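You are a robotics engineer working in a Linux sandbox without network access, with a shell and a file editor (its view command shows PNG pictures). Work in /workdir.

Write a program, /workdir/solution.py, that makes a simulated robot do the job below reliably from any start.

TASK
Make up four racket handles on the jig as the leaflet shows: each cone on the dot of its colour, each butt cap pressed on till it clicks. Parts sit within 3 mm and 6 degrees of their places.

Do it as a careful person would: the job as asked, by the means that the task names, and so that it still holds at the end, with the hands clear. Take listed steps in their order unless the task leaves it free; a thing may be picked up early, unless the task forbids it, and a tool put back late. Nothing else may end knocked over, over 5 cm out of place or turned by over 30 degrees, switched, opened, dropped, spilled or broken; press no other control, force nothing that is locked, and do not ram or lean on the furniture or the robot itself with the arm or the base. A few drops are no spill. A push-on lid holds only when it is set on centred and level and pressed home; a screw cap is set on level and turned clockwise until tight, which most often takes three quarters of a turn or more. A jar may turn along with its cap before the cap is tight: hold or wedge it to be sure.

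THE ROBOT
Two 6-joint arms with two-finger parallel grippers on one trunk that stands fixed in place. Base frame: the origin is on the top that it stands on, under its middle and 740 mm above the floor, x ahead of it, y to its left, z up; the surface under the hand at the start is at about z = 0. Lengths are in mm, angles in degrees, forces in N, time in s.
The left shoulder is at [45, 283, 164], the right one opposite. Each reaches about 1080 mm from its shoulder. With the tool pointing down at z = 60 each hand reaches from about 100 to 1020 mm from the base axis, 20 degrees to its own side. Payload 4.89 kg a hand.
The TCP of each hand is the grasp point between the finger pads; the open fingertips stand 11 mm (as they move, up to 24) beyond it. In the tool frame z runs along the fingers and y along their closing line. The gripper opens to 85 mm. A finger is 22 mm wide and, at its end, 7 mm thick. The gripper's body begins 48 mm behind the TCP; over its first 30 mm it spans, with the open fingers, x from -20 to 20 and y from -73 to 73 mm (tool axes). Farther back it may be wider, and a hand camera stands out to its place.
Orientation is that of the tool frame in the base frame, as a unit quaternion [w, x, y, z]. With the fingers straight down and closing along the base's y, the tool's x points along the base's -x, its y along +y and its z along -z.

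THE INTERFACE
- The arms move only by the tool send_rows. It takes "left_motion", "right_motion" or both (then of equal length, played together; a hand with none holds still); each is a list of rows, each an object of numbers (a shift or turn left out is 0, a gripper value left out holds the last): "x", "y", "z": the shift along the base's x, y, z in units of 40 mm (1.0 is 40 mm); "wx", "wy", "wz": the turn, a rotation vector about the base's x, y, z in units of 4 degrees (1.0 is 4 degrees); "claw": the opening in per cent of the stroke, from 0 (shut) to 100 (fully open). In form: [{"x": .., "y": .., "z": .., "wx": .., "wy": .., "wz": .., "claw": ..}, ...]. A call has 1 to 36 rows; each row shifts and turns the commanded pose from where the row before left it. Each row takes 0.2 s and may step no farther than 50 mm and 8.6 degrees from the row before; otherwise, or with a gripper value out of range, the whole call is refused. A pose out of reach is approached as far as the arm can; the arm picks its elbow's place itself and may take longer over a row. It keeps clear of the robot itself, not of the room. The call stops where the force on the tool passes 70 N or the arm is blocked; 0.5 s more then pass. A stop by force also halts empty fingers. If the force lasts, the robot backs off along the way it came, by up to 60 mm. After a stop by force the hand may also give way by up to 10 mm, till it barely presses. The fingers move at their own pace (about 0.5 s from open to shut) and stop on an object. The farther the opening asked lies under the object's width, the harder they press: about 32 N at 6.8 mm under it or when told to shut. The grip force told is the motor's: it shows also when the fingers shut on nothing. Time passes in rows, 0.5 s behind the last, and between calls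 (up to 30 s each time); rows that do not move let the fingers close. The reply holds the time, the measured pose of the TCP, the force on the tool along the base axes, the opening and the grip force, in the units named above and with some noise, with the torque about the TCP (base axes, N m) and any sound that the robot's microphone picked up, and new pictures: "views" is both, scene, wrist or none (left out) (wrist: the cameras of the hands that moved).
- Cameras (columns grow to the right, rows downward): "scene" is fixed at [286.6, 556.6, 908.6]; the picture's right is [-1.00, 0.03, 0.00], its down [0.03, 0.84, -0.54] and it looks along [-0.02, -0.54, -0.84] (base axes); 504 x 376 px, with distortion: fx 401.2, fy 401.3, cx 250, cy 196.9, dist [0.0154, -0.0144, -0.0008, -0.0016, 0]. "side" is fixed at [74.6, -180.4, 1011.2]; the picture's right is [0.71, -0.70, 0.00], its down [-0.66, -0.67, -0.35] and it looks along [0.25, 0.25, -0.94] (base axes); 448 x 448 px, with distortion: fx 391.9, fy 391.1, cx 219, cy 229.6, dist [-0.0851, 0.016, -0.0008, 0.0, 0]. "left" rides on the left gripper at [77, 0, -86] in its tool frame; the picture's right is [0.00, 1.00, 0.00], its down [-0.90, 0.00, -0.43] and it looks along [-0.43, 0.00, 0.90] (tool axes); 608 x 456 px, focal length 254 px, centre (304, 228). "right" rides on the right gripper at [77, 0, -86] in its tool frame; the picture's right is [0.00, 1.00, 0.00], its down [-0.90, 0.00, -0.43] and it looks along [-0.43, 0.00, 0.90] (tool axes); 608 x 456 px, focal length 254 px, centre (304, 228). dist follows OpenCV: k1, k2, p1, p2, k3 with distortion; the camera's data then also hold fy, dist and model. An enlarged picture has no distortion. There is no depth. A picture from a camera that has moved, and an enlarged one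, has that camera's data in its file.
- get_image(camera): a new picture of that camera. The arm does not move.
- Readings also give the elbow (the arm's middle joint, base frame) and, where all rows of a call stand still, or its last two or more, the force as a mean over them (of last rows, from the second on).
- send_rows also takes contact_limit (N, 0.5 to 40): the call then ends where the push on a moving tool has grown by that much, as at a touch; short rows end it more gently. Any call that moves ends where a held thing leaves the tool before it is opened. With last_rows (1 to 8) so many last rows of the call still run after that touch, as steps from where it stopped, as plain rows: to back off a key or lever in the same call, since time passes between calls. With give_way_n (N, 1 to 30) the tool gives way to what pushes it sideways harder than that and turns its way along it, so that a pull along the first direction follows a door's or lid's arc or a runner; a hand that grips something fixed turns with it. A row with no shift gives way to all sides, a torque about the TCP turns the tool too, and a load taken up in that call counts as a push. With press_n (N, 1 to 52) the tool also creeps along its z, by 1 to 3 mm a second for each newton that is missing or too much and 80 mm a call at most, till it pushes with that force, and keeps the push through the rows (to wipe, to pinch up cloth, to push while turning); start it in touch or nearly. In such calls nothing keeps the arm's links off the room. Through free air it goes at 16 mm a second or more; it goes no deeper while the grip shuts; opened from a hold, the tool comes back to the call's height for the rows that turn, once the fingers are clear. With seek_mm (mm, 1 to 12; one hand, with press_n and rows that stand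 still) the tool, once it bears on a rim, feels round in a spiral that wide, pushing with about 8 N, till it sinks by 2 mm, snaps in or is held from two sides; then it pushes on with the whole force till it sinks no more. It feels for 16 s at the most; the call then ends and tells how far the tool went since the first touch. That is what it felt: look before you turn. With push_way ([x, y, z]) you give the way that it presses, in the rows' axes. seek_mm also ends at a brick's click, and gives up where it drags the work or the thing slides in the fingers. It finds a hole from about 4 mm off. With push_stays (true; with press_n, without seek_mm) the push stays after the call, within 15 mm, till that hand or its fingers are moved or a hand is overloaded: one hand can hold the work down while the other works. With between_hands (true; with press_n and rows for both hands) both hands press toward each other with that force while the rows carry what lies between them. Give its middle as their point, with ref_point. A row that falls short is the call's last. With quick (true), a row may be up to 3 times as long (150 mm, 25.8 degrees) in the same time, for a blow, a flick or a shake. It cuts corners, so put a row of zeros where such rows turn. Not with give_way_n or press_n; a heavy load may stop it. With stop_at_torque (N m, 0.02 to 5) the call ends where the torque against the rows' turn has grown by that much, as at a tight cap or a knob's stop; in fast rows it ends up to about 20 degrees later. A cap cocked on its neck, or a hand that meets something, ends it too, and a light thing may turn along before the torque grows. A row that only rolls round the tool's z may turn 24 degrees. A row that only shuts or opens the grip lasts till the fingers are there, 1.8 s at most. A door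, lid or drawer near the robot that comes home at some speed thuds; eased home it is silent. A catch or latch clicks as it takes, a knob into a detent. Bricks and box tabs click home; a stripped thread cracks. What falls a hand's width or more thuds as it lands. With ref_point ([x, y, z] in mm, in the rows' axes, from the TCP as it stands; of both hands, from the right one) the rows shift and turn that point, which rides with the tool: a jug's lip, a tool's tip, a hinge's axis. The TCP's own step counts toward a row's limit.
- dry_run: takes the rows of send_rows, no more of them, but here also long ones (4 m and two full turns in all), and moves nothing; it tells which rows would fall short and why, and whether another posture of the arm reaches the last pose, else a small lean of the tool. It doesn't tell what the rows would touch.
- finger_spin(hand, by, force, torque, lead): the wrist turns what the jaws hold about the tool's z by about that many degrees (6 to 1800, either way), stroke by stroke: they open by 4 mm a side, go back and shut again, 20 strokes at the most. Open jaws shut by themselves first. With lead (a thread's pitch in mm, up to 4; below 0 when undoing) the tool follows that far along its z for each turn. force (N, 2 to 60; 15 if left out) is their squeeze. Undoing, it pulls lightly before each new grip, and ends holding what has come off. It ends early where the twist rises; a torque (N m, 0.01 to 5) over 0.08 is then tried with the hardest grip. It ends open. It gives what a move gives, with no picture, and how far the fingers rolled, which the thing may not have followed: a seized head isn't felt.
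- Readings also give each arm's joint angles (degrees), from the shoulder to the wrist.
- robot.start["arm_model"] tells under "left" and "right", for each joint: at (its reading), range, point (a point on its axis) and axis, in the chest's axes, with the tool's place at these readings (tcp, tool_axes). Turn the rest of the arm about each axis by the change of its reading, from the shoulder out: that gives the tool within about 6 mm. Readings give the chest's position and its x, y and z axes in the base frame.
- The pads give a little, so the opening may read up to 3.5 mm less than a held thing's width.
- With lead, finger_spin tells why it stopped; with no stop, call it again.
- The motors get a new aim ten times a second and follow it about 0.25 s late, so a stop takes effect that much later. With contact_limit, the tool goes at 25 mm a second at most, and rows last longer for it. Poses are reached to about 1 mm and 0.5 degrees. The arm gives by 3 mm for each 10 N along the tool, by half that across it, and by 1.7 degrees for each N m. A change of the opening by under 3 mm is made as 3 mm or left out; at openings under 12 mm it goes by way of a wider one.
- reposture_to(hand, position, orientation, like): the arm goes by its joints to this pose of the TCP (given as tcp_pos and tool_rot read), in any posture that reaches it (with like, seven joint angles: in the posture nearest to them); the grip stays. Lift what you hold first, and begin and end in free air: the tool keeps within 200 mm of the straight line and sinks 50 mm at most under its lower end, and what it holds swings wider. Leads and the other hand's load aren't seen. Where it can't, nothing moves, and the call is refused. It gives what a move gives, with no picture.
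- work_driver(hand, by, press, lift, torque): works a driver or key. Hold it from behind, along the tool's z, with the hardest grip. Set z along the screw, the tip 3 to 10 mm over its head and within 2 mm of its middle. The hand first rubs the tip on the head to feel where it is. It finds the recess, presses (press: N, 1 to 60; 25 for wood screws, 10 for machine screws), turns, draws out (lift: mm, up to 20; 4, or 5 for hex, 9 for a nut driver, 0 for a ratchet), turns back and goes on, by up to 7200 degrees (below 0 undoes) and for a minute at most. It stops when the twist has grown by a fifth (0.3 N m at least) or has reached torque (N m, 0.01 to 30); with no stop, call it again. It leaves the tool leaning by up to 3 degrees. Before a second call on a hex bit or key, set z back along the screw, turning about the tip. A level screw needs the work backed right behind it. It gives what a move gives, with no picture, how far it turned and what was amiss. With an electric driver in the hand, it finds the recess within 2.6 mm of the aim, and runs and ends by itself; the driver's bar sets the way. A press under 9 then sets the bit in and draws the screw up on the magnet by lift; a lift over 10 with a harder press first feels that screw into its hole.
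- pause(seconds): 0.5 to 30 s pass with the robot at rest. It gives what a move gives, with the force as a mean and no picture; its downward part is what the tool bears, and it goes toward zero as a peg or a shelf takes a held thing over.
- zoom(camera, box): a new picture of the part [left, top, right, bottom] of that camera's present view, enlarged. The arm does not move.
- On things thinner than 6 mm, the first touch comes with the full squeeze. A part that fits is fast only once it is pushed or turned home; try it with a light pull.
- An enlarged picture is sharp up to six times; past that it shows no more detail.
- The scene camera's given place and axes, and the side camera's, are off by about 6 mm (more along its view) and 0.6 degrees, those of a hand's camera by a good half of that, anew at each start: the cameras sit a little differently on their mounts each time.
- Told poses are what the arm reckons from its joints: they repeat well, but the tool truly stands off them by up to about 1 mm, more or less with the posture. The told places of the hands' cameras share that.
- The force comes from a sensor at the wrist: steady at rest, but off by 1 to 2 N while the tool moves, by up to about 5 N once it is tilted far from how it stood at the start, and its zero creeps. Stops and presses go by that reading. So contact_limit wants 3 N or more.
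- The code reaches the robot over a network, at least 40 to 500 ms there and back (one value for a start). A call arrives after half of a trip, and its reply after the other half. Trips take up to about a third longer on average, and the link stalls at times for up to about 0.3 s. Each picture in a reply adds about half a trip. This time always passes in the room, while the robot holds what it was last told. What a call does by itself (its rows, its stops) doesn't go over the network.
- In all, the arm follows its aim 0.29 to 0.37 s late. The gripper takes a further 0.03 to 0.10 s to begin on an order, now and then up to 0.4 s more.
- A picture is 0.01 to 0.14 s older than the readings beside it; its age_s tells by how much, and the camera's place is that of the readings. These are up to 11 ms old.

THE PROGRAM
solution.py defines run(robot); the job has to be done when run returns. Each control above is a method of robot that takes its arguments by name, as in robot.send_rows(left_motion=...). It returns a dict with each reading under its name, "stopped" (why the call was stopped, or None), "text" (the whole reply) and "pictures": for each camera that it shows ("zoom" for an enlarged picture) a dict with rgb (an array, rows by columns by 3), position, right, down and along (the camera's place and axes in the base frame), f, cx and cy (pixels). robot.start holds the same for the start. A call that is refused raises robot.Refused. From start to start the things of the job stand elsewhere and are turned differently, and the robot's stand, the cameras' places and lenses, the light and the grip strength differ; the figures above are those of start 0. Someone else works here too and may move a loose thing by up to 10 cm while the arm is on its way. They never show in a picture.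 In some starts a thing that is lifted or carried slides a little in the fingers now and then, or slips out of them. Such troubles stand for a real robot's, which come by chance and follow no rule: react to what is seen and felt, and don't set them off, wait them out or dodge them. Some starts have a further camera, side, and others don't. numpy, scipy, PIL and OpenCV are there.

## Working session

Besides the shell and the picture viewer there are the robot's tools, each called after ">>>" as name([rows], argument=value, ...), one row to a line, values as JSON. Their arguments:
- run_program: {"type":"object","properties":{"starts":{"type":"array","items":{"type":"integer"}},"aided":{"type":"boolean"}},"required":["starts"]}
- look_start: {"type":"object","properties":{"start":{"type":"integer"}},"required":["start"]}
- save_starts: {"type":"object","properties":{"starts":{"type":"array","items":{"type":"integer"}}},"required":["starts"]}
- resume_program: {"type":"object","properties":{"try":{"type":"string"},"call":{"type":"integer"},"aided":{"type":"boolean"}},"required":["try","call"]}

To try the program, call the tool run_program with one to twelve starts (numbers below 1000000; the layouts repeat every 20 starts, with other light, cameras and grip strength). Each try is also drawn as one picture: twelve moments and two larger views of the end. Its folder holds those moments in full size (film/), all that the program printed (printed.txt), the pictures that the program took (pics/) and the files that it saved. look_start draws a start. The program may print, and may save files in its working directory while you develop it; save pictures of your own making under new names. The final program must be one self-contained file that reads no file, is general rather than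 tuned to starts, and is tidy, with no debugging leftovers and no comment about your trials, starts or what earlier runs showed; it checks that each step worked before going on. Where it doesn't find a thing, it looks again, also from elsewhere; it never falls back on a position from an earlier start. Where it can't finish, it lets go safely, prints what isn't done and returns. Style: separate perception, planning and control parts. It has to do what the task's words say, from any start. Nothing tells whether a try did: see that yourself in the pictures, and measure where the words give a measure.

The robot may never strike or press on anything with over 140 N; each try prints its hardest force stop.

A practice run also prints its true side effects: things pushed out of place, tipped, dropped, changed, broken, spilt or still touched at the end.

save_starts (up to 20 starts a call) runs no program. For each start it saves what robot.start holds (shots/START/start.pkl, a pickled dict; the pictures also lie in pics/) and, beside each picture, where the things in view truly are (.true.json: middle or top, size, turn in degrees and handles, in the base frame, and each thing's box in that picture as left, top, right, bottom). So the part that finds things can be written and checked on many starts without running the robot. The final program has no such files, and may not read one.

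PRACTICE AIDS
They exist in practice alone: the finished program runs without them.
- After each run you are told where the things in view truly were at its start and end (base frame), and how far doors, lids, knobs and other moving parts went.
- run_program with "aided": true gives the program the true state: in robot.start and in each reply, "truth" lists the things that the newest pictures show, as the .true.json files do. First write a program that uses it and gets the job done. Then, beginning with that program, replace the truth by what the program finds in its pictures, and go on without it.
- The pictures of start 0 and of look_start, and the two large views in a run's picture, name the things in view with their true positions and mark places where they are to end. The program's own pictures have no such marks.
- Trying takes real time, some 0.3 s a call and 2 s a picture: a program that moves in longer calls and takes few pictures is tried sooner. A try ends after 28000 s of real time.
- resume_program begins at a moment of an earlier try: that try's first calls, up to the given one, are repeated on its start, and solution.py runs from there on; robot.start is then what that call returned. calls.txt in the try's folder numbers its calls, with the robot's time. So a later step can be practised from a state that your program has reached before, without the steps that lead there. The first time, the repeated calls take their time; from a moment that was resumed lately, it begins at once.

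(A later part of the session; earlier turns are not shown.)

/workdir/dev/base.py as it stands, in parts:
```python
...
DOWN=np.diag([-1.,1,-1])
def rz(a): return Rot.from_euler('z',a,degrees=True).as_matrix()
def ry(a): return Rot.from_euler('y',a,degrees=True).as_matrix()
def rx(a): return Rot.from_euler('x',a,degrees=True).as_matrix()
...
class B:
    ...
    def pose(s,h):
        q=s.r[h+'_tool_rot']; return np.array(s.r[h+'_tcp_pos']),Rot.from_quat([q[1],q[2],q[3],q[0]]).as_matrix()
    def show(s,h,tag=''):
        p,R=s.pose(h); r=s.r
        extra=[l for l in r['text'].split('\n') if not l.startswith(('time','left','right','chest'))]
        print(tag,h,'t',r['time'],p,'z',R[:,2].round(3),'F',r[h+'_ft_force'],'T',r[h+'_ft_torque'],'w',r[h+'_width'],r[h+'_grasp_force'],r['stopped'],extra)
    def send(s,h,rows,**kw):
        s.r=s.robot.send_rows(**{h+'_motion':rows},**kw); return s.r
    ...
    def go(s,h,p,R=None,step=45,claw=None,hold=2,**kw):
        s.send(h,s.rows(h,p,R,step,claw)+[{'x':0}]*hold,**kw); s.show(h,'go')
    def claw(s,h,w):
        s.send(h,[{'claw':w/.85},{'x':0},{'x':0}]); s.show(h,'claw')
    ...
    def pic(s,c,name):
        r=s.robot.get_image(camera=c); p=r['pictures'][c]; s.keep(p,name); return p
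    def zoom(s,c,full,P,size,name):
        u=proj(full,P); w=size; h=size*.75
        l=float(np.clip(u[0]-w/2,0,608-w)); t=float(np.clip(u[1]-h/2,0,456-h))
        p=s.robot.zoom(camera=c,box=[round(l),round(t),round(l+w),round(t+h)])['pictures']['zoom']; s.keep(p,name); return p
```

>>> run_program(starts=[0])

```text
start 0: the program ran to its end; ended at 57 s after 39 calls; force stops 0; side effects: hj cone1 is still touched; hj wood3 is still touched; picture: runs/005_start0/film.png
truly, at the start (base frame, mm): handle jig middle [260.0, 75.0, 61.0], turned -90.0 degrees; handle cone middle [416.0, -161.0, 33.0], turned 6.0 degrees; wooden handle middle [290.0, 381.0, 83.0], turned 90.0 degrees; handle cone middle [308.0, -238.0, 33.0], turned 64.0 degrees; wooden handle middle [290.0, 309.0, 83.0], turned 90.0 degrees; handle cone middle [337.0, -106.0, 25.0], turned -144.0 degrees; wooden handle middle [370.0, 381.0, 83.0], turned 90.0 degrees; handle cone middle [336.0, -162.0, 33.0], turned 124.0 degrees; wooden handle middle [370.0, 309.0, 83.0], turned 90.0 degrees; butt cap middle [246.0, -143.0, 16.0], turned -72.0 degrees; butt cap middle [244.0, -264.0, 16.0], turned -162.0 degrees; butt cap middle [414.0, -211.0, 16.0], turned -2.0 degrees; butt cap middle [402.0, -261.0, 16.0], turned 74.0 degrees; handle leaflet middle [607.0, 71.0, 133.0], turned -89.0 degrees; cone board middle [351.0, -200.0, 17.0], turned -91.0 degrees; red t-shirt middle [367.0, -494.0, 32.0], its own corners (two of the hem, then the upper outer ends) [[446.0, -490.0, 1.0], [374.0, -498.0, 1.0], [318.0, -396.0, 1.0], [422.0, -571.0, 1.0]], the middle of its top edge [283.0, -472.0, 5.0], 21% lying open
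truly, at the end (base frame, mm): handle jig middle [260.0, 75.0, 61.0], turned -90.0 degrees; handle cone middle [416.0, -161.0, 33.0], turned 6.0 degrees; wooden handle middle [291.0, 380.0, 83.0], turned 90.0 degrees; handle cone middle [351.0, -123.0, 275.0], turned -5.0 degrees; wooden handle middle [290.0, 308.0, 83.0], turned 90.0 degrees; handle cone middle [337.0, -106.0, 25.0], turned -144.0 degrees; wooden handle middle [370.0, 380.0, 83.0], turned 90.0 degrees; handle cone middle [336.0, -162.0, 33.0], turned 124.0 degrees; wooden handle middle [350.0, 91.0, 279.0], turned 89.0 degrees; butt cap middle [246.0, -143.0, 16.0], turned -72.0 degrees; butt cap middle [244.0, -264.0, 16.0], turned -162.0 degrees; butt cap middle [414.0, -211.0, 16.0], turned -2.0 degrees; butt cap middle [402.0, -261.0, 16.0], turned 74.0 degrees; cone board middle [351.0, -200.0, 17.0], turned -91.0 degrees; handle leaflet middle [607.0, 71.0, 133.0], turned -89.0 degrees; handle board middle [330.0, 344.0, 22.0], turned -90.0 degrees
go left t 1.7 [400.  232.3 329.3] z [ 0.  0. -1.] F [0.7, -0.1, 0.1] T [0.02, 0.09, -0.01] w 85.2 0.1 None []
zero left t 2.9 [400.2 232.2 329.3] z [-0.  0. -1.] F [0.7, 0.0, 0.2] T [0.01, 0.07, -0.01] w 85.2 0.1 None []
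zero left t 4.2 [400.2 232.2 329.3] z [-0.  0. -1.] F [0.5, 0.1, 0.1] T [0.01, 0.05, -0.02] w 85.2 0.1 None []
zero left t 5.4 [400.2 232.2 329.3] z [-0.  0. -1.] F [0.7, 0.1, 0.2] T [0.01, 0.07, -0.01] w 85.2 0.1 None []
pause left t 8.4 [400.2 232.2 329.3] z [-0.  0. -1.] F [0.7, 0.0, 0.2] T [0.02, 0.08, -0.01] w 85.2 0.1 None []
go left t 11.0 [439.   19.8 199.5] z [ 0.34 -0.   -0.94] F [1.3, -1.0, 0.2] T [0.12, 0.17, 0.07] w 85.2 0.1 None []
go left t 15.9 [331.  343.5 260.7] z [ 0. -0. -1.] F [0.4, -0.2, -0.1] T [0.04, 0.02, -0.01] w 85.2 0.1 None []
go right t 18.6 [ 336.3 -162.6  149.9] z [ 0.  0. -1.] F [-0.4, 0.7, -0.1] T [-0.11, -0.07, -0.01] w 85.2 0.0 None []
go right t 21.7 [ 307.6 -237.7  150.1] z [ 0.  0. -1.] F [0.2, 0.7, -0.6] T [-0.11, 0.02, -0.01] w 50.4 0.0 None []
go right t 23.9 [ 308.1 -238.6   60.6] z [ 0.  0. -1.] F [-0.8, 0.4, 0.6] T [-0.08, -0.12, 0.0] w 50.4 0.0 None []
claw right t 26.6 [ 308.  -238.6   60.7] z [ 0.  0. -1.] F [-0.9, 1.0, 0.2] T [-0.17, -0.13, 0.02] w 25.6 31.8 None []
go right t 30.1 [ 307.9 -237.2  229.7] z [ 0.  0. -1.] F [0.2, 0.7, -0.9] T [-0.1, 0.02, -0.02] w 25.6 31.4 None []
go left t 32.0 [369.2 310.1 220.5] z [ 0.  0. -1.] F [-0.3, 0.1, 0.4] T [0.0, -0.04, 0.0] w 50.4 0.0 None []
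go left t 35.4 [370.2 308.2 144.8] z [ 0.  0. -1.] F [0.1, 0.1, 0.4] T [-0.01, 0.0, 0.01] w 50.4 0.2 None []
claw left t 37.2 [370.2 308.3 145. ] z [-0.  0. -1.] F [-0.1, 0.1, 0.9] T [0.01, 0.05, -0.01] w 24.1 32.0 None []
go left t 40.1 [369.8 308.9 299.3] z [-0.01  0.   -1.  ] F [0.0, 0.1, -0.4] T [-0.01, -0.01, 0.02] w 24.1 32.4 None []
go left t 43.7 [350.2 200.3 300.1] z [ 0.01 -0.   -1.  ] F [-0.1, 0.1, 0.0] T [0.0, -0.03, 0.01] w 24.1 31.3 None []
go right t 48.1 [ 351.  -150.5  280.6] z [-0.    0.98 -0.18] F [-1.7, -1.2, -0.6] T [-0.01, -0.13, -0.22] w 25.6 31.9 None []
go left t 53.3 [350.4 149.8 299.5] z [-0.   -0.94 -0.34] F [1.7, -1.3, -1.6] T [-0.01, 0.05, -0.23] w 24.1 32.0 None []
```

```bash
cd /workdir && cat > mont.py <<'E'
import sys,cv2,numpy as np
# mont.py out cols width files...
out,cols,w=sys.argv[1],int(sys.argv[2]),int(sys.argv[3]); ims=[]
h=w*3//4
for f in sys.argv[4:]:
    im=cv2.imread(f); s=min(w/im.shape[1],h/im.shape[0]); im=cv2.resize(im,None,fx=s,fy=s,interpolation=cv2.INTER_AREA if s<1 else cv2.INTER_CUBIC)
    c=np.zeros((h,w,3),np.uint8); c[:im.shape[0],:im.shape[1]]=im[:h,:w]; cv2.putText(c,f.split('/')[-1][:-4],(4,16),0,0.5,(255,0,255),1); ims.append(c)
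while len(ims)%cols: ims.append(np.zeros((h,w,3),np.uint8))
cv2.imwrite(out,np.vstack([np.hstack(ims[i:i+cols]) for i in range(0,len(ims),cols)]))
E
cd runs/005_start0 && python3 ../../mont.py ../../v/a.png 4 500 leaf_above.png leaf_done.png cone_top.png r2.png handle_top.png l2.png handle_held.png handle_side.png grip_side.png handle_under.png cone_under.png l3.png
```

```text
(no output)
```

View /workdir/v/a.png

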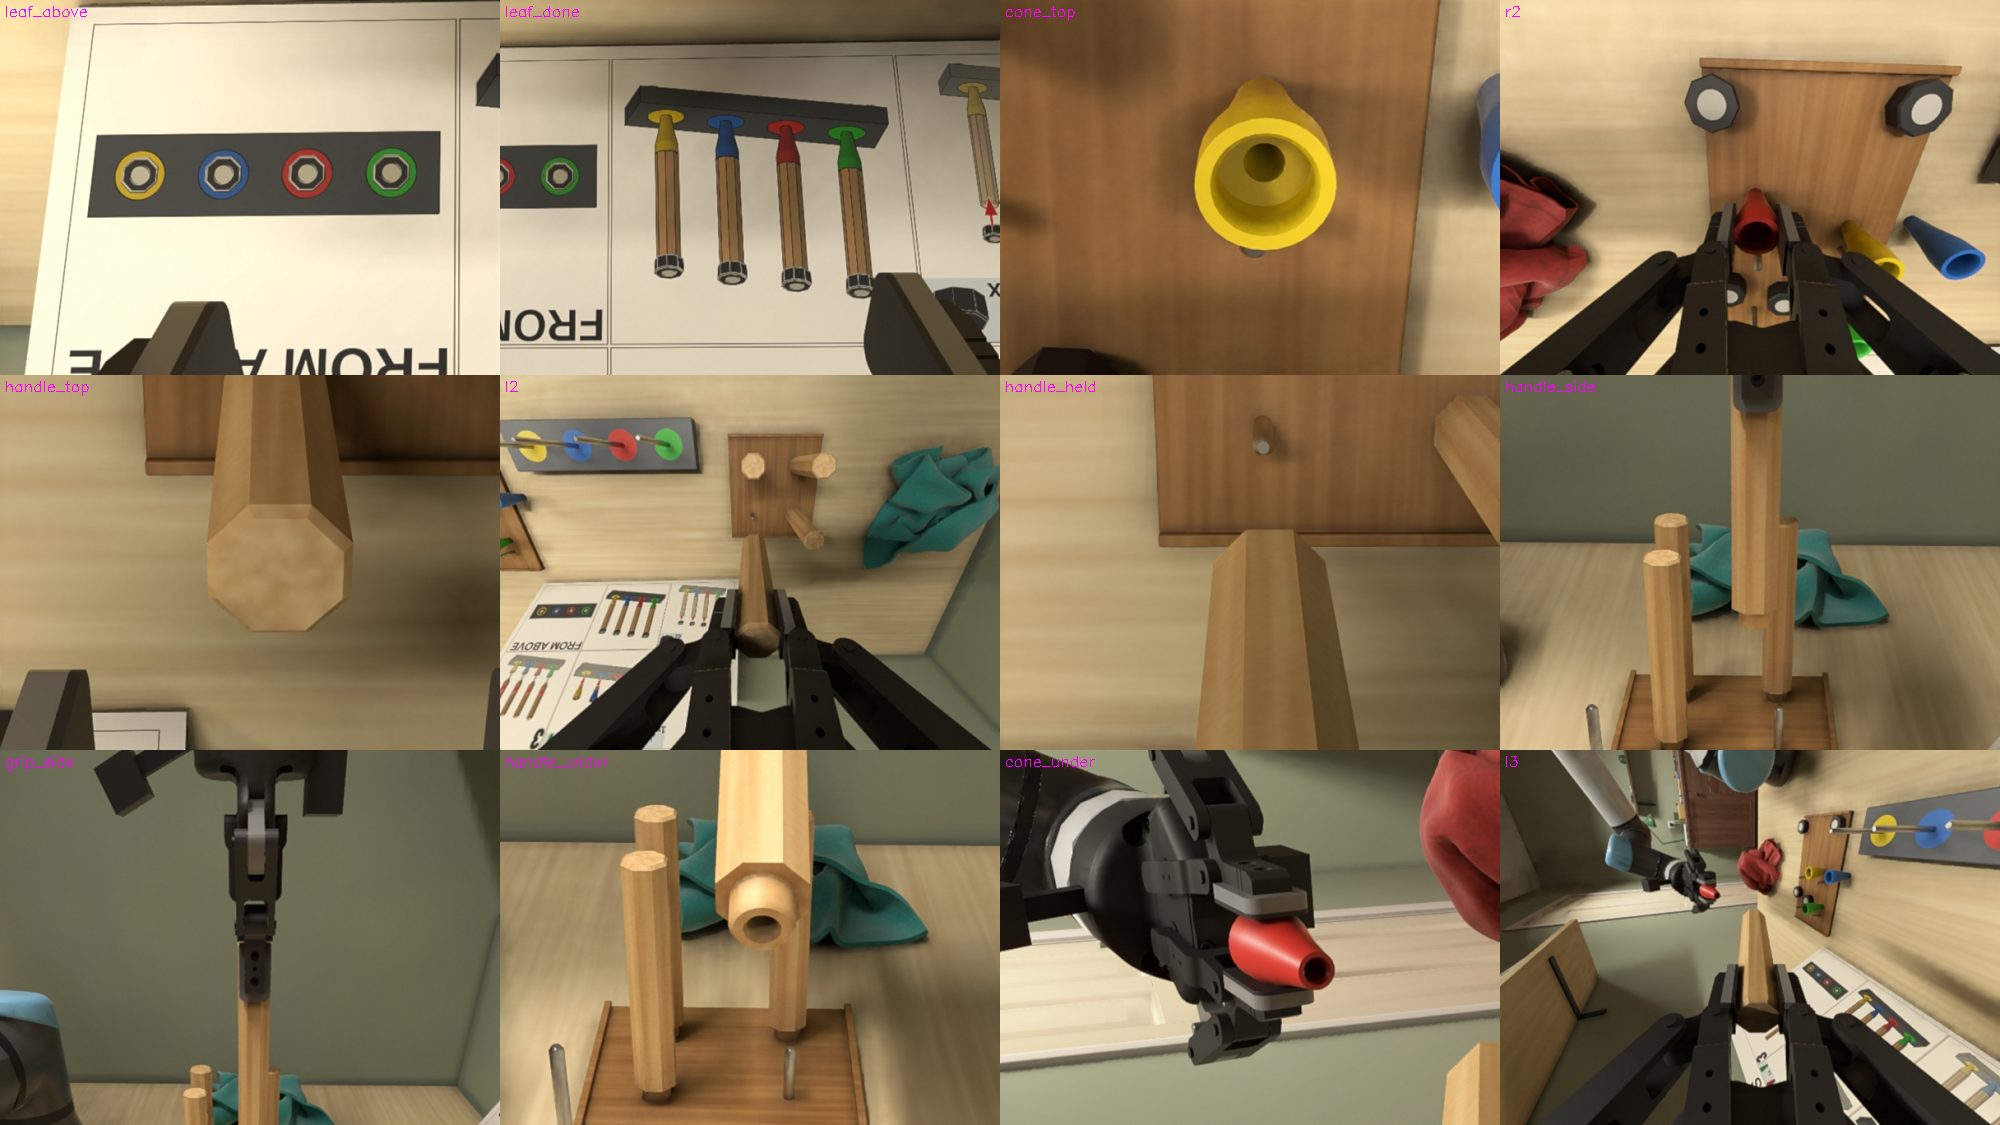

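```bash
cd /workdir && cat dev/base.py > solution.py; cat >> solution.py <<'E'
def run(robot):
    b=B(robot)
    b.go('right',[400,-269,340],DOWN)
    b.go('left',[400,232,350],DOWN)
    b.go('right',[260,-220,350],DOWN); b.pic('right','sr')
    b.go('left',[260,220,350],DOWN); b.pic('left','sl')
    # room
    b.go('left',[300,220,350],ry(-80)@DOWN); b.pic('left','room0')
    b.go('left',[300,120,300],ry(-80)@DOWN); b.pic('left','room1')
    b.go('left',[300,220,350],rz(70)@ry(-50)@DOWN); b.pic('left','room2')
    b.go('left',[330,300,350],DOWN)
    for h in ['right','left']:
        for i,(yaw,z) in enumerate([(0,170),(60,170),(120,170),(0,280),(-60,170),(-120,170)]):
            R=rz(yaw)@DOWN
            b.go(h,np.array([260,75,z])+rz(yaw)@np.array([20,0,0]),R,hold=1); f=b.pic(h,f'jig_{h}{i}')
            if h=='right' and i==0:
                b.zoom(h,f,[260,110,70],120,'pin0')
        b.go(h,[260,75,250],DOWN)
        if h=='right':
            b.go(h,[260,-30,150],DOWN)
            for d in [.3]*4+[-.3]*5:
                b.send(h,[{'x':d/40,'y':d/40}]); b.show(h,f'small {d}')
            b.go(h,[260,-30,200],DOWN); b.go(h,[330,-220,300],DOWN)
    b.go('left',[330,300,350],DOWN)
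    b.go('right',[244,-264,150],DOWN,claw=50); f=b.pic('right','c0'); b.zoom('right',f,[244,-264,20],102,'cap_top')
    b.go('right',[244,-264,100],rz(18)@DOWN); b.go('right',[244,-264,34],rz(18)@DOWN,step=20); b.claw('right',0); f=b.pic('right','c1')
    b.go('right',[244,-264,200],rz(18)@DOWN); f=b.pic('right','c2');  b.zoom('right',f,[244,-264,185],150,'cap_held')
    b.go('right',[350,-100,280],rx(80)@rz(-90)@DOWN)
    b.go('left',[350,50,300],rx(-80)@rz(90)@DOWN)
    f=b.pic('left','l3'); b.zoom('left',f,[350,-85,277],102,'cap_under')
E
```

```text
(no output)
```

>>> run_program(starts=[0])

```text
start 0: the program ran to its end; ended at 121 s after 67 calls; force stops 0; side effects: hj cap1 is still touched; picture: runs/006_start0/film.png
truly, at the start (base frame, mm): handle jig middle [260.0, 75.0, 61.0], turned -90.0 degrees; handle cone middle [416.0, -161.0, 33.0], turned 6.0 degrees; wooden handle middle [290.0, 381.0, 83.0], turned 90.0 degrees; handle cone middle [308.0, -238.0, 33.0], turned 64.0 degrees; wooden handle middle [290.0, 309.0, 83.0], turned 90.0 degrees; handle cone middle [337.0, -106.0, 25.0], turned -144.0 degrees; wooden handle middle [370.0, 381.0, 83.0], turned 90.0 degrees; handle cone middle [336.0, -162.0, 33.0], turned 124.0 degrees; wooden handle middle [370.0, 309.0, 83.0], turned 90.0 degrees; butt cap middle [246.0, -143.0, 16.0], turned -72.0 degrees; butt cap middle [244.0, -264.0, 16.0], turned -162.0 degrees; butt cap middle [414.0, -211.0, 16.0], turned -2.0 degrees; butt cap middle [402.0, -261.0, 16.0], turned 74.0 degrees; handle leaflet middle [607.0, 71.0, 133.0], turned -89.0 degrees; cone board middle [351.0, -200.0, 17.0], turned -91.0 degrees; red t-shirt middle [367.0, -494.0, 32.0], its own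 corners (two of the hem, then the upper outer ends) [[446.0, -490.0, 1.0], [374.0, -498.0, 1.0], [318.0, -396.0, 1.0], [422.0, -571.0, 1.0]], the middle of its top edge [283.0, -472.0, 5.0], 21% lying open
truly, at the end (base frame, mm): handle jig middle [260.0, 75.0, 61.0], turned -90.0 degrees; handle cone middle [416.0, -161.0, 33.0], turned 6.0 degrees; wooden handle middle [290.0, 381.0, 83.0], turned 90.0 degrees; handle cone middle [308.0, -238.0, 33.0], turned 64.0 degrees; wooden handle middle [290.0, 309.0, 83.0], turned 90.0 degrees; handle cone middle [337.0, -106.0, 25.0], turned -144.0 degrees; wooden handle middle [370.0, 381.0, 83.0], turned 90.0 degrees; handle cone middle [336.0, -162.0, 33.0], turned 124.0 degrees; wooden handle middle [370.0, 309.0, 83.0], turned 90.0 degrees; butt cap middle [246.0, -143.0, 16.0], turned -72.0 degrees; butt cap middle [350.0, -78.0, 277.0], turned 90.0 degrees; butt cap middle [414.0, -211.0, 16.0], turned -2.0 degrees; butt cap middle [402.0, -261.0, 16.0], turned 74.0 degrees; cone board middle [351.0, -200.0, 17.0], turned -91.0 degrees; handle leaflet middle [607.0, 71.0, 133.0], turned -89.0 degrees; handle board middle [330.0, 345.0, 22.0], turned -90.0 degrees
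-0.4] T [-0.18, -0.03, -0.02] w 85.2 0.0 None []
small -0.3 right t 59.9 [260.7 -28.8 149.8] z [ 0. -0. -1.] F [-0.2, 1.1, -0.4] T [-0.2, -0.06, -0.02] w 85.2 0.1 None []
small -0.3 right t 61.1 [259.9 -29.8 149.7] z [ 0. -0. -1.] F [0.0, 1.7, -1.1] T [-0.27, -0.01, -0.01] w 85.2 0.0 None []
small -0.3 right t 62.4 [260.  -29.8 149.8] z [ 0. -0. -1.] F [-0.1, 1.7, -1.3] T [-0.26, -0.02, -0.01] w 85.2 0.1 None []
small -0.3 right t 63.6 [260.  -29.8 149.8] z [ 0. -0. -1.] F [-0.3, 1.4, -1.2] T [-0.23, -0.06, -0.01] w 85.2 0.1 None []
go right t 65.5 [259.8 -30.4 199.9] z [-0.01 -0.   -1.  ] F [0.6, 1.1, -0.4] T [-0.17, 0.07, -0.01] w 85.2 0.0 None []
go right t 68.1 [ 329.8 -219.8  300.2] z [ 0.  0. -1.] F [-0.3, 0.8, -0.9] T [-0.14, -0.06, -0.02] w 85.2 0.0 None []
go left t 70.9 [279.6  75.2 169.8] z [-0.  0. -1.] F [0.0, 0.4, 0.6] T [-0.04, 0.0, 0.0] w 85.2 0.1 None []
go left t 74.3 [270.4  92.4 169.7] z [-0.  0. -1.] F [0.3, -0.7, 0.2] T [0.1, 0.04, 0.01] w 85.2 0.1 None []
go left t 77.7 [250.4  91.8 170. ] z [ 0. -0. -1.] F [0.3, -0.3, 0.3] T [0.07, 0.03, 0.01] w 85.2 0.0 None []
go left t 82.5 [280.4  75.6 279.2] z [ 0. -0. -1.] F [-0.1, -0.3, -0.4] T [0.03, -0.04, 0.01] w 85.2 0.1 None []
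go left t 86.1 [269.7  57.9 170.3] z [ 0.01  0.   -1.  ] F [0.0, -0.3, 0.6] T [0.06, 0.01, 0.01] w 85.2 0.1 None []
go left t 89.5 [249.4  58.4 170.2] z [-0.  0. -1.] F [0.5, 0.2, 0.4] T [0.0, 0.05, 0.0] w 85.2 0.0 None []
go left t 94.7 [261.1  73.3 250.6] z [-0. -0. -1.] F [0.0, -0.4, -0.2] T [0.06, -0.01, -0.02] w 85.2 0.1 None []
go left t 97.4 [329.8 300.  350.3] z [ 0.  0. -1.] F [0.2, -0.3, -0.3] T [0.02, 0.0, 0.0] w 85.2 0.0 None []
go right t 99.7 [ 244.3 -263.9  150.3] z [ 0. -0. -1.] F [0.1, 0.8, -0.4] T [-0.15, 0.02, -0.02] w 50.4 0.0 None []
go right t 103.0 [ 243.2 -264.   100.1] z [-0.01  0.   -1.  ] F [0.2, 0.7, 0.4] T [-0.12, 0.0, 0.02] w 50.4 0.0 None []
go right t 104.8 [ 244.2 -263.9   38. ] z [ 0.  0. -1.] F [-1.1, 0.4, -0.2] T [-0.06, -0.17, 0.0] w 50.4 0.1 None []
claw right t 106.6 [ 244.1 -263.9   38.2] z [ 0.  0. -1.] F [-0.1, 0.8, 0.1] T [-0.13, -0.03, 0.0] w 29.2 31.9 None []
go right t 109.5 [ 243.9 -263.8  200.2] z [ 0. -0. -1.] F [-0.6, 0.7, -0.8] T [-0.12, -0.12, -0.02] w 29.2 31.8 None []
go right t 115.3 [ 349.7 -100.9  280.3] z [-0.01  0.98 -0.17] F [-1.6, -0.8, -0.2] T [-0.07, -0.13, -0.17] w 29.2 31.7 None []
go left t 119.9 [349.6  49.9 301.3] z [-0.   -0.98 -0.18] F [2.8, -2.2, -1.8] T [-0.11, 0.02, -0.38] w 85.2 0.1 None []
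```

```bash
cd /workdir/runs/006_start0 && grep -B1 small printed.txt | cut -c1-70; python3 ../../mont.py ../../v/a.png 4 500 sr.png sl.png room0.png room1.png room2.png jig_right0.png jig_right1.png pin0.png cap_top.png c1.png cap_held.png cap_under.png; ls -l --time-style=full-iso solution.py printed.txt sr.png
```

```text
go right t 52.5 [259.8 -29.8 149.8] z [ 0. -0. -1.] F [-0.1, 0.9, 0.6]
small 0.3 right t 53.8 [259.8 -29.7 149.8] z [ 0. -0. -1.] F [0.0, 0.8
small 0.3 right t 55.0 [260.7 -28.8 149.9] z [ 0. -0. -1.] F [-0.5, 1.
small 0.3 right t 56.2 [260.7 -28.8 149.8] z [ 0. -0. -1.] F [-0.6, 1.
small 0.3 right t 57.5 [260.7 -28.8 149.8] z [ 0. -0. -1.] F [-0.4, 0.
small -0.3 right t 58.7 [260.7 -28.8 149.8] z [ 0. -0. -1.] F [-0.1, 1
small -0.3 right t 59.9 [260.7 -28.8 149.8] z [ 0. -0. -1.] F [-0.2, 1
small -0.3 right t 61.1 [259.9 -29.8 149.7] z [ 0. -0. -1.] F [0.0, 1.
small -0.3 right t 62.4 [260.  -29.8 149.8] z [ 0. -0. -1.] F [-0.1, 1
small -0.3 right t 63.6 [260.  -29.8 149.8] z [ 0. -0. -1.] F [-0.3, 1
-rw-r--r-- 1 agent agent   4885 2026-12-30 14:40:45.813160076 +0000 printed.txt
-rw-r--r-- 1 agent agent   4050 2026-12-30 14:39:28.124982196 +0000 solution.py
-rw-r--r-- 1 agent agent 336229 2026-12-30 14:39:33.166389034 +0000 sr.png
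```

View /workdir/v/a.png

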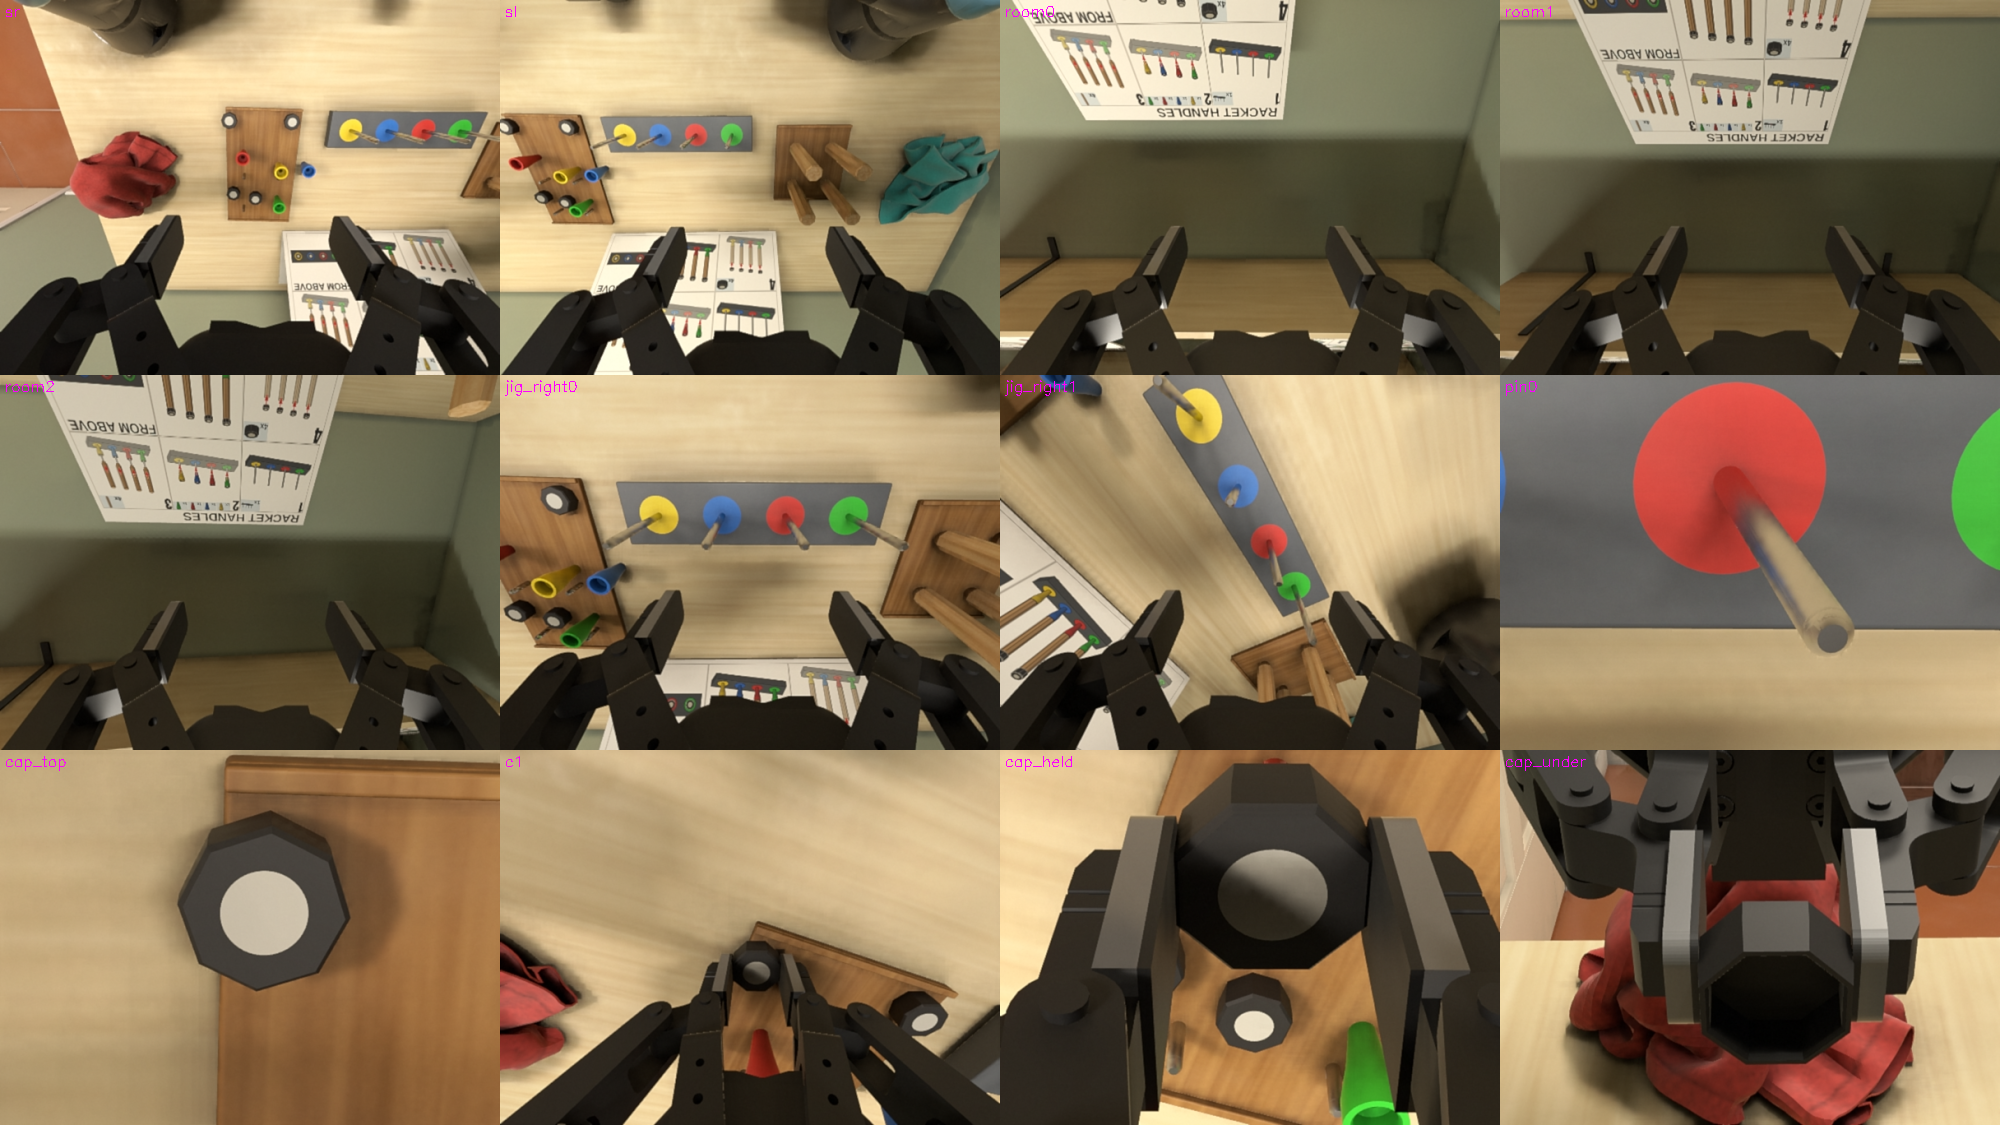

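```bash
cd /workdir && cat > dev/kin.py <<'E'
import numpy as np
from scipy.spatial.transform import Rotation as Rot
class Kin:
    def __init__(s,m,chest):
        s.use=[0,1,3,4,5,6]
        s.at=np.array(m['at'])[s.use]; s.rng=np.array(m['range'])[s.use]
        s.pt=np.array(m['point'])[s.use]+chest; s.ax=np.array(m['axis'])[s.use]; s.ax/=np.linalg.norm(s.ax,axis=1)[:,None]
        s.tcp=np.array(m['tcp'])+chest; s.R=np.array(m['tool_axes']).T
    def fk(s,q):
        R=np.eye(3); t=np.zeros(3); P=[];A=[]
        for p,a,d in zip(s.pt,s.ax,np.radians(q-s.at)):
            P.append(R@p+t); A.append(R@a)
            Q=Rot.from_rotvec(a*d).as_matrix(); t=t+R@(p-Q@p); R=R@Q
        return R@s.tcp+t,R@s.R,np.array(P),np.array(A)
    def ik(s,p,R,q):
        q=np.array(q,float)
        for i in range(100):
            x,Rr,P,A=s.fk(q)
            e=np.r_[p-x,200*Rot.from_matrix(R@Rr.T).as_rotvec()]
            if np.linalg.norm(e)<.05: return q
            J=np.r_[np.cross(A,x-P).T,200*A.T]
            d=np.degrees(np.linalg.solve(J.T@J+25*np.eye(6),J.T@e)); q+=d*min(1,15/np.abs(d).max())
        return None
E
python3 - <<'E'
import pickle,sys,numpy as np
sys.path.insert(0,'dev'); from kin import *; from base import *
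d=pickle.load(open('runs/006_start0/c1.pkl','rb')); print(d['r'])
st=pickle.load(open('shots/0/start.pkl','rb'))
K={h:Kin(st['arm_model'][h],np.array(st['chest position'])) for h in ['left','right']}
q=K['right'].ik(np.array([244,-264,38.]),rz(18)@DOWN,K['right'].at); print(q,K['right'].fk(q)[2])
# room
def ray(pic,u): 
    v=pic['along']+(u[0]-pic['cx'])/pic['f']*pic['right']+(u[1]-pic['cy'])/pic['f']*pic['down']; return pic['position'],v
def hit(pic,u,ax,val):
    o,v=ray(pic,u); return o+v*(val-o[ax])/v[ax]
L=lambda n: pickle.load(open(f'runs/006_start0/{n}.pkl','rb'))['pic']
k=608/500
print('corner',hit(L('sl'),(452*k,290*k),2,0),'wall',hit(L('sl'),(499*k,195*k),2,0))
w=hit(L('sl'),(452*k,290*k),2,0)[0]
a=hit(L('room0'),(250*k,258*k),0,w); print('shelf at wall',a, 'front',hit(L('room0'),(250*k,332*k),2,a[2]), hit(L('room1'),(250*k,339*k),2,a[2]), 'bracket',hit(L('room0'),(55*k,258*k),0,w),hit(L('room0'),(52*k,238*k),0,w),hit(L('room1'),(388*k,255*k),0,w))
print('leaflet top',hit(L('room0'),(250*k,119*k),2,265))
E
```

```text
{'stopped': None, 'text': "time: 106.6\nleft_tcp_pos: [329.8, 300.0, 350.2]\nleft_tool_rot: [0.0, 0.0, 1.0, 0.001]\nleft_ft_force: [0.0, -0.2, -0.4]\nleft_mean force: [0.01, -0.17, -0.32]\nleft_ft_torque: [0.01, -0.03, 0.0]\nleft_width: 85.2\nleft_grasp_force: 0.2\nleft_joint angles: [-3.0, -31.7, 0.0, 111.9, 80.2, 90.1, -3.0]\nleft_elbow: [-161.9, 400.9, 526.1]\nright_tcp_pos: [244.1, -263.9, 38.2]\nright_tool_rot: [0.002, -0.158, 0.987, 0.001]\nright_ft_force: [-0.1, 0.8, 0.1]\nright_mean force: [-0.52, 0.75, 0.35]\nright_ft_torque: [-0.13, -0.03, 0.0]\nright_width: 29.2\nright_grasp_force: 31.9\nright_joint angles: [6.5, -26.4, 0.0, 158.9, 132.6, 89.9, -11.7]\nright_elbow: [-129.1, -433.9, 544.9]\nright joints allow a turn about the tool's z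 of: [180.0, -160.0]\nchest position: [0.0, -0.0, 163.8]\nchest axes: [[1.0, 0.0, 0.0], [0.0, 1.0, 0.0], [0.0, 0.0, 1.0]]", 'time': 106.6, 'left_tcp_pos': [329.8, 300.0, 350.2], 'left_tool_rot': [0.0, 0.0, 1.0, 0.001], 'left_ft_force': [0.0, -0.2, -0.4], 'left_mean force': [0.01, -0.17, -0.32], 'left_ft_torque': [0.01, -0.03, 0.0], 'left_width': 85.2, 'left_grasp_force': 0.2, 'left_joint angles': [-3.0, -31.7, 0.0, 111.9, 80.2, 90.1, -3.0], 'left_elbow': [-161.9, 400.9, 526.1], 'right_tcp_pos': [244.1, -263.9, 38.2], 'right_tool_rot': [0.002, -0.158, 0.987, 0.001], 'right_ft_force': [-0.1, 0.8, 0.1], 'right_mean force': [-0.52, 0.75, 0.35], 'right_ft_torque': [-0.13, -0.03, 0.0], 'right_width': 29.2, 'right_grasp_force': 31.9, 'right_joint angles': [6.5, -26.4, 0.0, 158.9, 132.6, 89.9, -11.7], 'right_elbow': [-129.1, -433.9, 544.9], "right joints allow a turn about the tool's z of": [180.0, -160.0], 'chest position': [0.0, -0.0, 163.8], 'chest axes': [[1.0, 0.0, 0.0], [0.0, 1.0, 0.0], [0.0, 0.0, 1.0]]}
[  6.54 -26.33 158.81 132.48  90.   -11.46] [[  60.   -420.    163.8 ]
 [  44.28 -282.91  163.8 ]
 [-128.08 -434.47  544.73]
 [ 159.16 -401.61  280.05]
 [ 144.71 -275.46  280.05]
 [ 244.06 -264.06  180.09]]
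corner [731.29 830.43   0.  ] wall [409.03 806.65   0.  ]
shelf at wall [731.29 220.66 649.44] front [501.19 220.52 649.44] [527.68 120.87 649.44] bracket [ 731.29 -345.63  650.64] [ 731.29 -338.03  585.95] [731.29 520.28 588.32]
leaflet top [735.11 219.68 265.  ]
```

```bash
cd /workdir && cat dev/base.py > solution.py; cat >> solution.py <<'E'
def run(robot):
    b=B(robot); out={}
    b.go('right',[400,-269,300],DOWN)
    b.go('left',[400,232,320],DOWN)
    b.go('right',[330,-350,330],DOWN)
    b.go('left',[300,230,300],rx(-60)@rz(90)@DOWN);b.go('left',[250,300,300],rz(-30)@rx(-85)@rz(90)@DOWN); b.pic('left','pole0')
    b.go('left',[300,230,300],rx(-60)@rz(90)@DOWN); b.go('left',[330,300,330],DOWN)
    for h,s in [('right',-1),('left',1)]:
        o='left' if h=='right' else 'right'
        b.go(o,[300,-s*300,400],DOWN); b.go(o,[230,-s*230,560],DOWN); print(b.r[o+'_joint angles'],b.r[o+'_elbow'])
        b.go(h,[400,s*250,300],DOWN)
        b.pic('scene','scene'+h)
        p0,R0=b.pose(h)
        for x in range(50,451,50):
            for y in range(-450,451,50):
                P=[p0,[400,y,280],[x,y,280],[x,y,190],[x,y,70],[x,y,25]]
                rows=[dict(zip('xyz',(np.array(P[i+1])-P[i])/40)) for i in range(5)]
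                r=robot.dry_run(**{h+'_motion':rows}); out[h,x,y]=r['text']
        b.go(h,[330,s*300,330],DOWN); b.go(o,[300,-s*300,400],DOWN)
    pickle.dump(out,open('map.pkl','wb'))
E
```

```text
(no output)
```

>>> run_program(starts=[15])

```text
start 15: the program ran to its end; ended at 121 s after 362 calls; force stops 0; side effects: pressed on wallx+ with the arm or base; picture: runs/007_start15/film.png
truly, at the start (base frame, mm): handle jig middle [318.0, -114.0, 61.0], turned 26.0 degrees; handle cone middle [387.0, -247.0, 25.0], turned 176.0 degrees; wooden handle middle [362.0, 235.0, 83.0], turned 84.0 degrees; handle cone middle [466.0, -286.0, 33.0], turned 75.0 degrees; wooden handle middle [355.0, 163.0, 83.0], turned 84.0 degrees; handle cone middle [491.0, -345.0, 33.0], turned 87.0 degrees; wooden handle middle [442.0, 227.0, 83.0], turned 84.0 degrees; handle cone middle [406.0, -359.0, 33.0], turned -67.0 degrees; wooden handle middle [435.0, 155.0, 83.0], turned 84.0 degrees; butt cap middle [302.0, -309.0, 16.0], turned 90.0 degrees; butt cap middle [369.0, -433.0, 12.0], turned 55.0 degrees; butt cap middle [353.0, -335.0, 16.0], turned 68.0 degrees; butt cap middle [357.0, -381.0, 16.0], turned 90.0 degrees; red t-shirt middle [417.0, -644.0, 32.0], its own corners (two of the hem, then the upper outer ends) [[496.0, -640.0, 1.0], [424.0, -648.0, 1.0], [368.0, -546.0, 1.0], [472.0, -721.0, 1.0]], the middle of its top edge [333.0, -622.0, 5.0], 21% lying open; handle leaflet middle [661.0, -106.0, 133.0], turned -90.0 degrees; handle board middle [398.0, 195.0, 22.0], turned -96.0 degrees
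truly, at the end (base frame, mm): handle jig middle [318.0, -114.0, 61.0], turned 26.0 degrees; handle cone middle [387.0, -247.0, 25.0], turned 176.0 degrees; wooden handle middle [362.0, 235.0, 83.0], turned 84.0 degrees; handle cone middle [466.0, -286.0, 33.0], turned 75.0 degrees; wooden handle middle [355.0, 163.0, 83.0], turned 84.0 degrees; handle cone middle [491.0, -345.0, 33.0], turned 87.0 degrees; wooden handle middle [442.0, 227.0, 83.0], turned 84.0 degrees; handle cone middle [406.0, -359.0, 33.0], turned -67.0 degrees; wooden handle middle [435.0, 155.0, 83.0], turned 84.0 degrees; butt cap middle [302.0, -309.0, 16.0], turned 90.0 degrees; butt cap middle [369.0, -433.0, 12.0], turned 55.0 degrees; butt cap middle [353.0, -335.0, 16.0], turned 68.0 degrees; butt cap middle [357.0, -381.0, 16.0], turned 90.0 degrees; handle board middle [398.0, 195.0, 22.0], turned -96.0 degrees; towel middle [405.0, 479.0, 22.0], its own corners [[314.0, 462.0, 4.0], [368.0, 528.0, 4.0], [354.0, 564.0, 13.0], [534.0, 388.0, 10.0]], 25% lying open; cone board middle [400.0, -345.0, 17.0], turned -90.0 degrees
', 'stops so far: 1', 'stopped in row 5 (left hand): the arm was blocked (forearm on something outside); the commanded pose is now the measured one']
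go left t 16.1 [299.9 229.8 300.2] z [ 0.   -0.86 -0.5 ] F [-0.7, -0.7, 2.0] T [0.33, -0.05, 0.19] w 85.0 0.0 None ['hardest press of base, trunk or arm so far: 160 N', 'stops so far: 1']
go left t 20.2 [330.8 300.2 329.6] z [-0. -0. -1.] F [-0.4, -0.6, -0.2] T [0.09, -0.07, -0.02] w 85.0 0.0 None ['hardest press of base, trunk or arm so far: 160 N', 'stops so far: 1']
go left t 21.9 [299.5 299.7 399.9] z [ 0.  0. -1.] F [-0.1, -0.5, -0.7] T [0.08, -0.01, 0.0] w 85.0 0.1 None ['hardest press of base, trunk or arm so far: 160 N', 'stops so far: 1']
go left t 24.2 [230.3 230.9 559.8] z [-0.  0. -1.] F [0.0, -0.1, 0.2] T [0.02, 0.0, -0.01] w 85.0 0.0 None ['hardest press of base, trunk or arm so far: 160 N', 'stops so far: 1']
[16.4, -25.2, 0.0, 74.9, 49.5, 90.1, 16.0] [-115.7, 464.1, 547.9]
go right t 26.2 [ 399.8 -249.8  299.6] z [ 0.  0. -1.] F [-0.1, -0.2, -0.2] T [0.04, -0.02, -0.01] w 85.0 0.0 None ['hardest press of base, trunk or arm so far: 160 N', 'stops so far: 1']
go right t 68.2 [ 330.5 -300.2  330.3] z [ 0.  0. -1.] F [0.1, 0.1, 0.1] T [-0.03, 0.01, -0.01] w 85.0 0.2 None ['hardest press of base, trunk or arm so far: 160 N', 'stops so far: 1']
go left t 70.6 [300.1 299.2 400.6] z [ 0. -0. -1.] F [-0.8, -0.3, -0.4] T [0.05, -0.12, -0.01] w 85.0 0.1 None ['hardest press of base, trunk or arm so far: 160 N', 'stops so far: 1']
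go right t 72.3 [ 300.2 -299.8  400. ] z [ 0.  0. -1.] F [-0.1, 0.1, -0.3] T [-0.01, -0.01, -0.03] w 85.0 0.1 None ['hardest press of base, trunk or arm so far: 160 N', 'stops so far: 1']
go right t 74.6 [ 229.7 -230.2  559.5] z [ 0.  0. -1.] F [0.1, -0.2, -0.4] T [0.03, 0.0, -0.02] w 85.0 0.0 None ['hardest press of base, trunk or arm so far: 160 N', 'stops so far: 1']
[16.4, -25.4, 0.0, 75.1, 49.7, 90.0, 16.4] [-117.1, -464.9, 548.0]
go left t 76.8 [399.8 250.3 299.1] z [ 0. -0. -1.] F [-0.4, -0.4, 0.0] T [0.05, -0.05, 0.0] w 85.0 0.1 None ['hardest press of base, trunk or arm so far: 160 N', 'stops so far: 1']
go left t 118.3 [330.1 299.7 330.5] z [-0.  0. -1.] F [-0.4, -0.2, 0.2] T [0.03, -0.06, -0.02] w 85.0 0.2 None ['hardest press of base, trunk or arm so far: 160 N', 'stops so far: 1']
go right t 120.7 [ 300.4 -300.   399.9] z [ 0.  0. -1.] F [-0.1, 0.5, 0.1] T [-0.06, -0.02, -0.01] w 85.0 0.1 None ['hardest press of base, trunk or arm so far: 160 N', 'stops so far: 1']
```

```bash
cd /workdir/runs/007_start15 && head -6 printed.txt | cut -c1-150; python3 - <<'E'
import pickle,re,collections
d=pickle.load(open('pole0.pkl','rb'))['r']; print(d['left_joint angles'],d['left_elbow'])
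m=pickle.load(open('map.pkl','rb'))
why=collections.Counter()
for h in ['right','left']:
    print(h,'  y:',' '.join(f'{y:4d}' for y in range(450,-451,-50)))
    for x in range(450,49,-50):
        row=[]
        for y in range(450,-451,-50):
            t=m[h,x,y]
            if 'every row' in t: row.append('.'); continue
            k=re.search(r'row (\d): ([^;]*);',t)
            why[k.group(2)]+=1
            w=k.group(2); c='O' if 'other arm' in w else 'J' if 'joint' in w else 'T' if 'trunk' in w or 'body' in w else 'S' if 'itself' in w else '?'
            row.append(k.group(1)+c)
        print(f'x={x:4d}   ',' '.join(f'{r:>4s}' for r in row))
print(why)
print(m['right',200,-300]); print(m['right',200,400]); print(m['left',150,-350])
E
python3 ../../mont.py ../../v/a.png 3 600 pole0.png sceneleft.png sceneright.png
```

```text
go right t 2.8 [ 399.7 -268.9  299.6] z [ 0.  0. -1.] F [0.3, -0.3, 0.0] T [0.04, 0.04, -0.02] w 85.0 0.0 None []
go left t 5.4 [400.6 231.2 319.9] z [ 0. -0. -1.] F [0.3, -0.7, -0.1] T [0.1, 0.04, 0.0] w 85.0 0.0 None []
go right t 7.3 [ 330.5 -349.7  330.3] z [ 0.  0. -1.] F [-0.1, 0.4, -0.3] T [-0.06, -0.01, -0.02] w 85.0 0.0 None []
go left t 11.3 [299.2 230.4 300.5] z [-0.01 -0.86 -0.5 ] F [-0.2, -0.7, 2.7] T [0.44, -0.03, 0.13] w 85.0 0.1 None []
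go left t 13.7 [270.9 251.4 300.3] z [-0.26 -0.92 -0.31] F [-0.3, -0.2, 3.2] T [0.45, -0.09, 0.14] w 85.0 0.1 stopped in row 5 (left hand): the arm wa
go left t 16.1 [299.9 229.8 300.2] z [ 0.   -0.86 -0.5 ] F [-0.7, -0.7, 2.0] T [0.33, -0.05, 0.19] w 85.0 0.0 None ['hardest press of base, trunk or a
[-39.7, -24.4, 0.0, 126.6, 33.7, 57.4, 12.7] [-70.0, 302.9, 550.9]
right   y:  450  400  350  300  250  200  150  100   50    0  -50 -100 -150 -200 -250 -300 -350 -400 -450
x= 450      1J   1J   2J    .    .    .    .    .    .    .    .    .    .    .    .    .    .    .    .
x= 400      1J   1J    .    .    .    .    .    .    .    .    .    .    .    .    .    .    .    .    .
x= 350      1J   1J    .    .    .    .    .    .    .    .    .    .    .    .    .    .    .    .    .
x= 300      1J   1J   2O   2O   2O    .    .    .    .    .    .    .    .    .    .    .    .   5T   5T
x= 250      1J   1J   2O   2O   2O   2O   2O    .    .    .    .    .    .    .    .   4T   4T   4T   3T
x= 200      1J   1J   2O   2O   2O   2O   2O    .    .    .    .    .    .    .   4T   4T   3T   2T   2T
x= 150      1J   1J   2O   2O   2O   2O   2O    .    .    .    .    .    .   5T   4T   3T   2T   2T   2T
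x= 100      1J   1J   2O   2O   2O   2O   2O    .    .   5T    .    .    .   5T   4T   2?   2T   2T   2T
x=  50      1J   1J   2O   2O   2O   2O   2O    .   5T   3T   5T    .    .   5T   3T   2?   2T   2T   2T
left   y:  450  400  350  300  250  200  150  100   50    0  -50 -100 -150 -200 -250 -300 -350 -400 -450
x= 450       .    .    .    .    .    .    .    .    .    .    .    .    .    .    .    .   2J   1J   1J
x= 400       .    .    .    .    .    .    .    .    .    .    .    .    .    .    .    .    .   1J   1J
x= 350       .    .    .    .    .    .    .    .    .    .    .    .    .    .    .    .    .   1J   1J
x= 300      5T   5T    .    .    .    .    .    .    .    .    .    .    .    .   2O   2O   2O   1J   1J
x= 250      3T   4T   4T   4T    .    .    .    .    .    .    .    .   2O   2O   2O   2O   2O   1J   1J
x= 200      2T   2T   3T   4T   4T    .    .    .    .    .    .    .   2O   2O   2O   2O   2O   1J   1J
x= 150      2T   2T   2T   3T   4T   5T    .    .    .    .    .    .   2O   2O   2O   2O   2O   1J   1J
x= 100      2T   2T   2T   2?   4T   5T    .    .    .   5T    .    .   2O   2O   2O   2O   2O   1J   1J
x=  50      2T   2T   2T   2?   3T   5T    .    .   5T   3T   5T    .   2O   2O   2O   2O   2O   1J   1J
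Counter({"the arm would meet the robot's body": 62, 'the arm would meet the other arm': 56, 'joint 3 at its end (1 is at the shoulder)': 38, "the arm can't take that pose from this posture": 4})
right hand would fall short: row 4, 5 (row 4: the arm would meet the robot's body; short by 85.0 mm and 0.0 degrees; no clear posture reaches the last pose from here; it does with the tool turned by [-30.0, 0.0, 0.0] degrees about the base axes)
right hand would fall short: row 1, 2, 3, 4, 5 (row 1: joint 3 at its end (1 is at the shoulder); short by 46.0 mm and 0.0 degrees; no clear posture reaches the last pose from here; it does with the tool turned by [0.0, 30.0, 0.0] degrees about the base axes)
left hand would fall short: row 2, 3, 4, 5 (row 2: the arm would meet the other arm; short by 167.0 mm and 0.0 degrees; no clear posture reaches the last pose from here)
```

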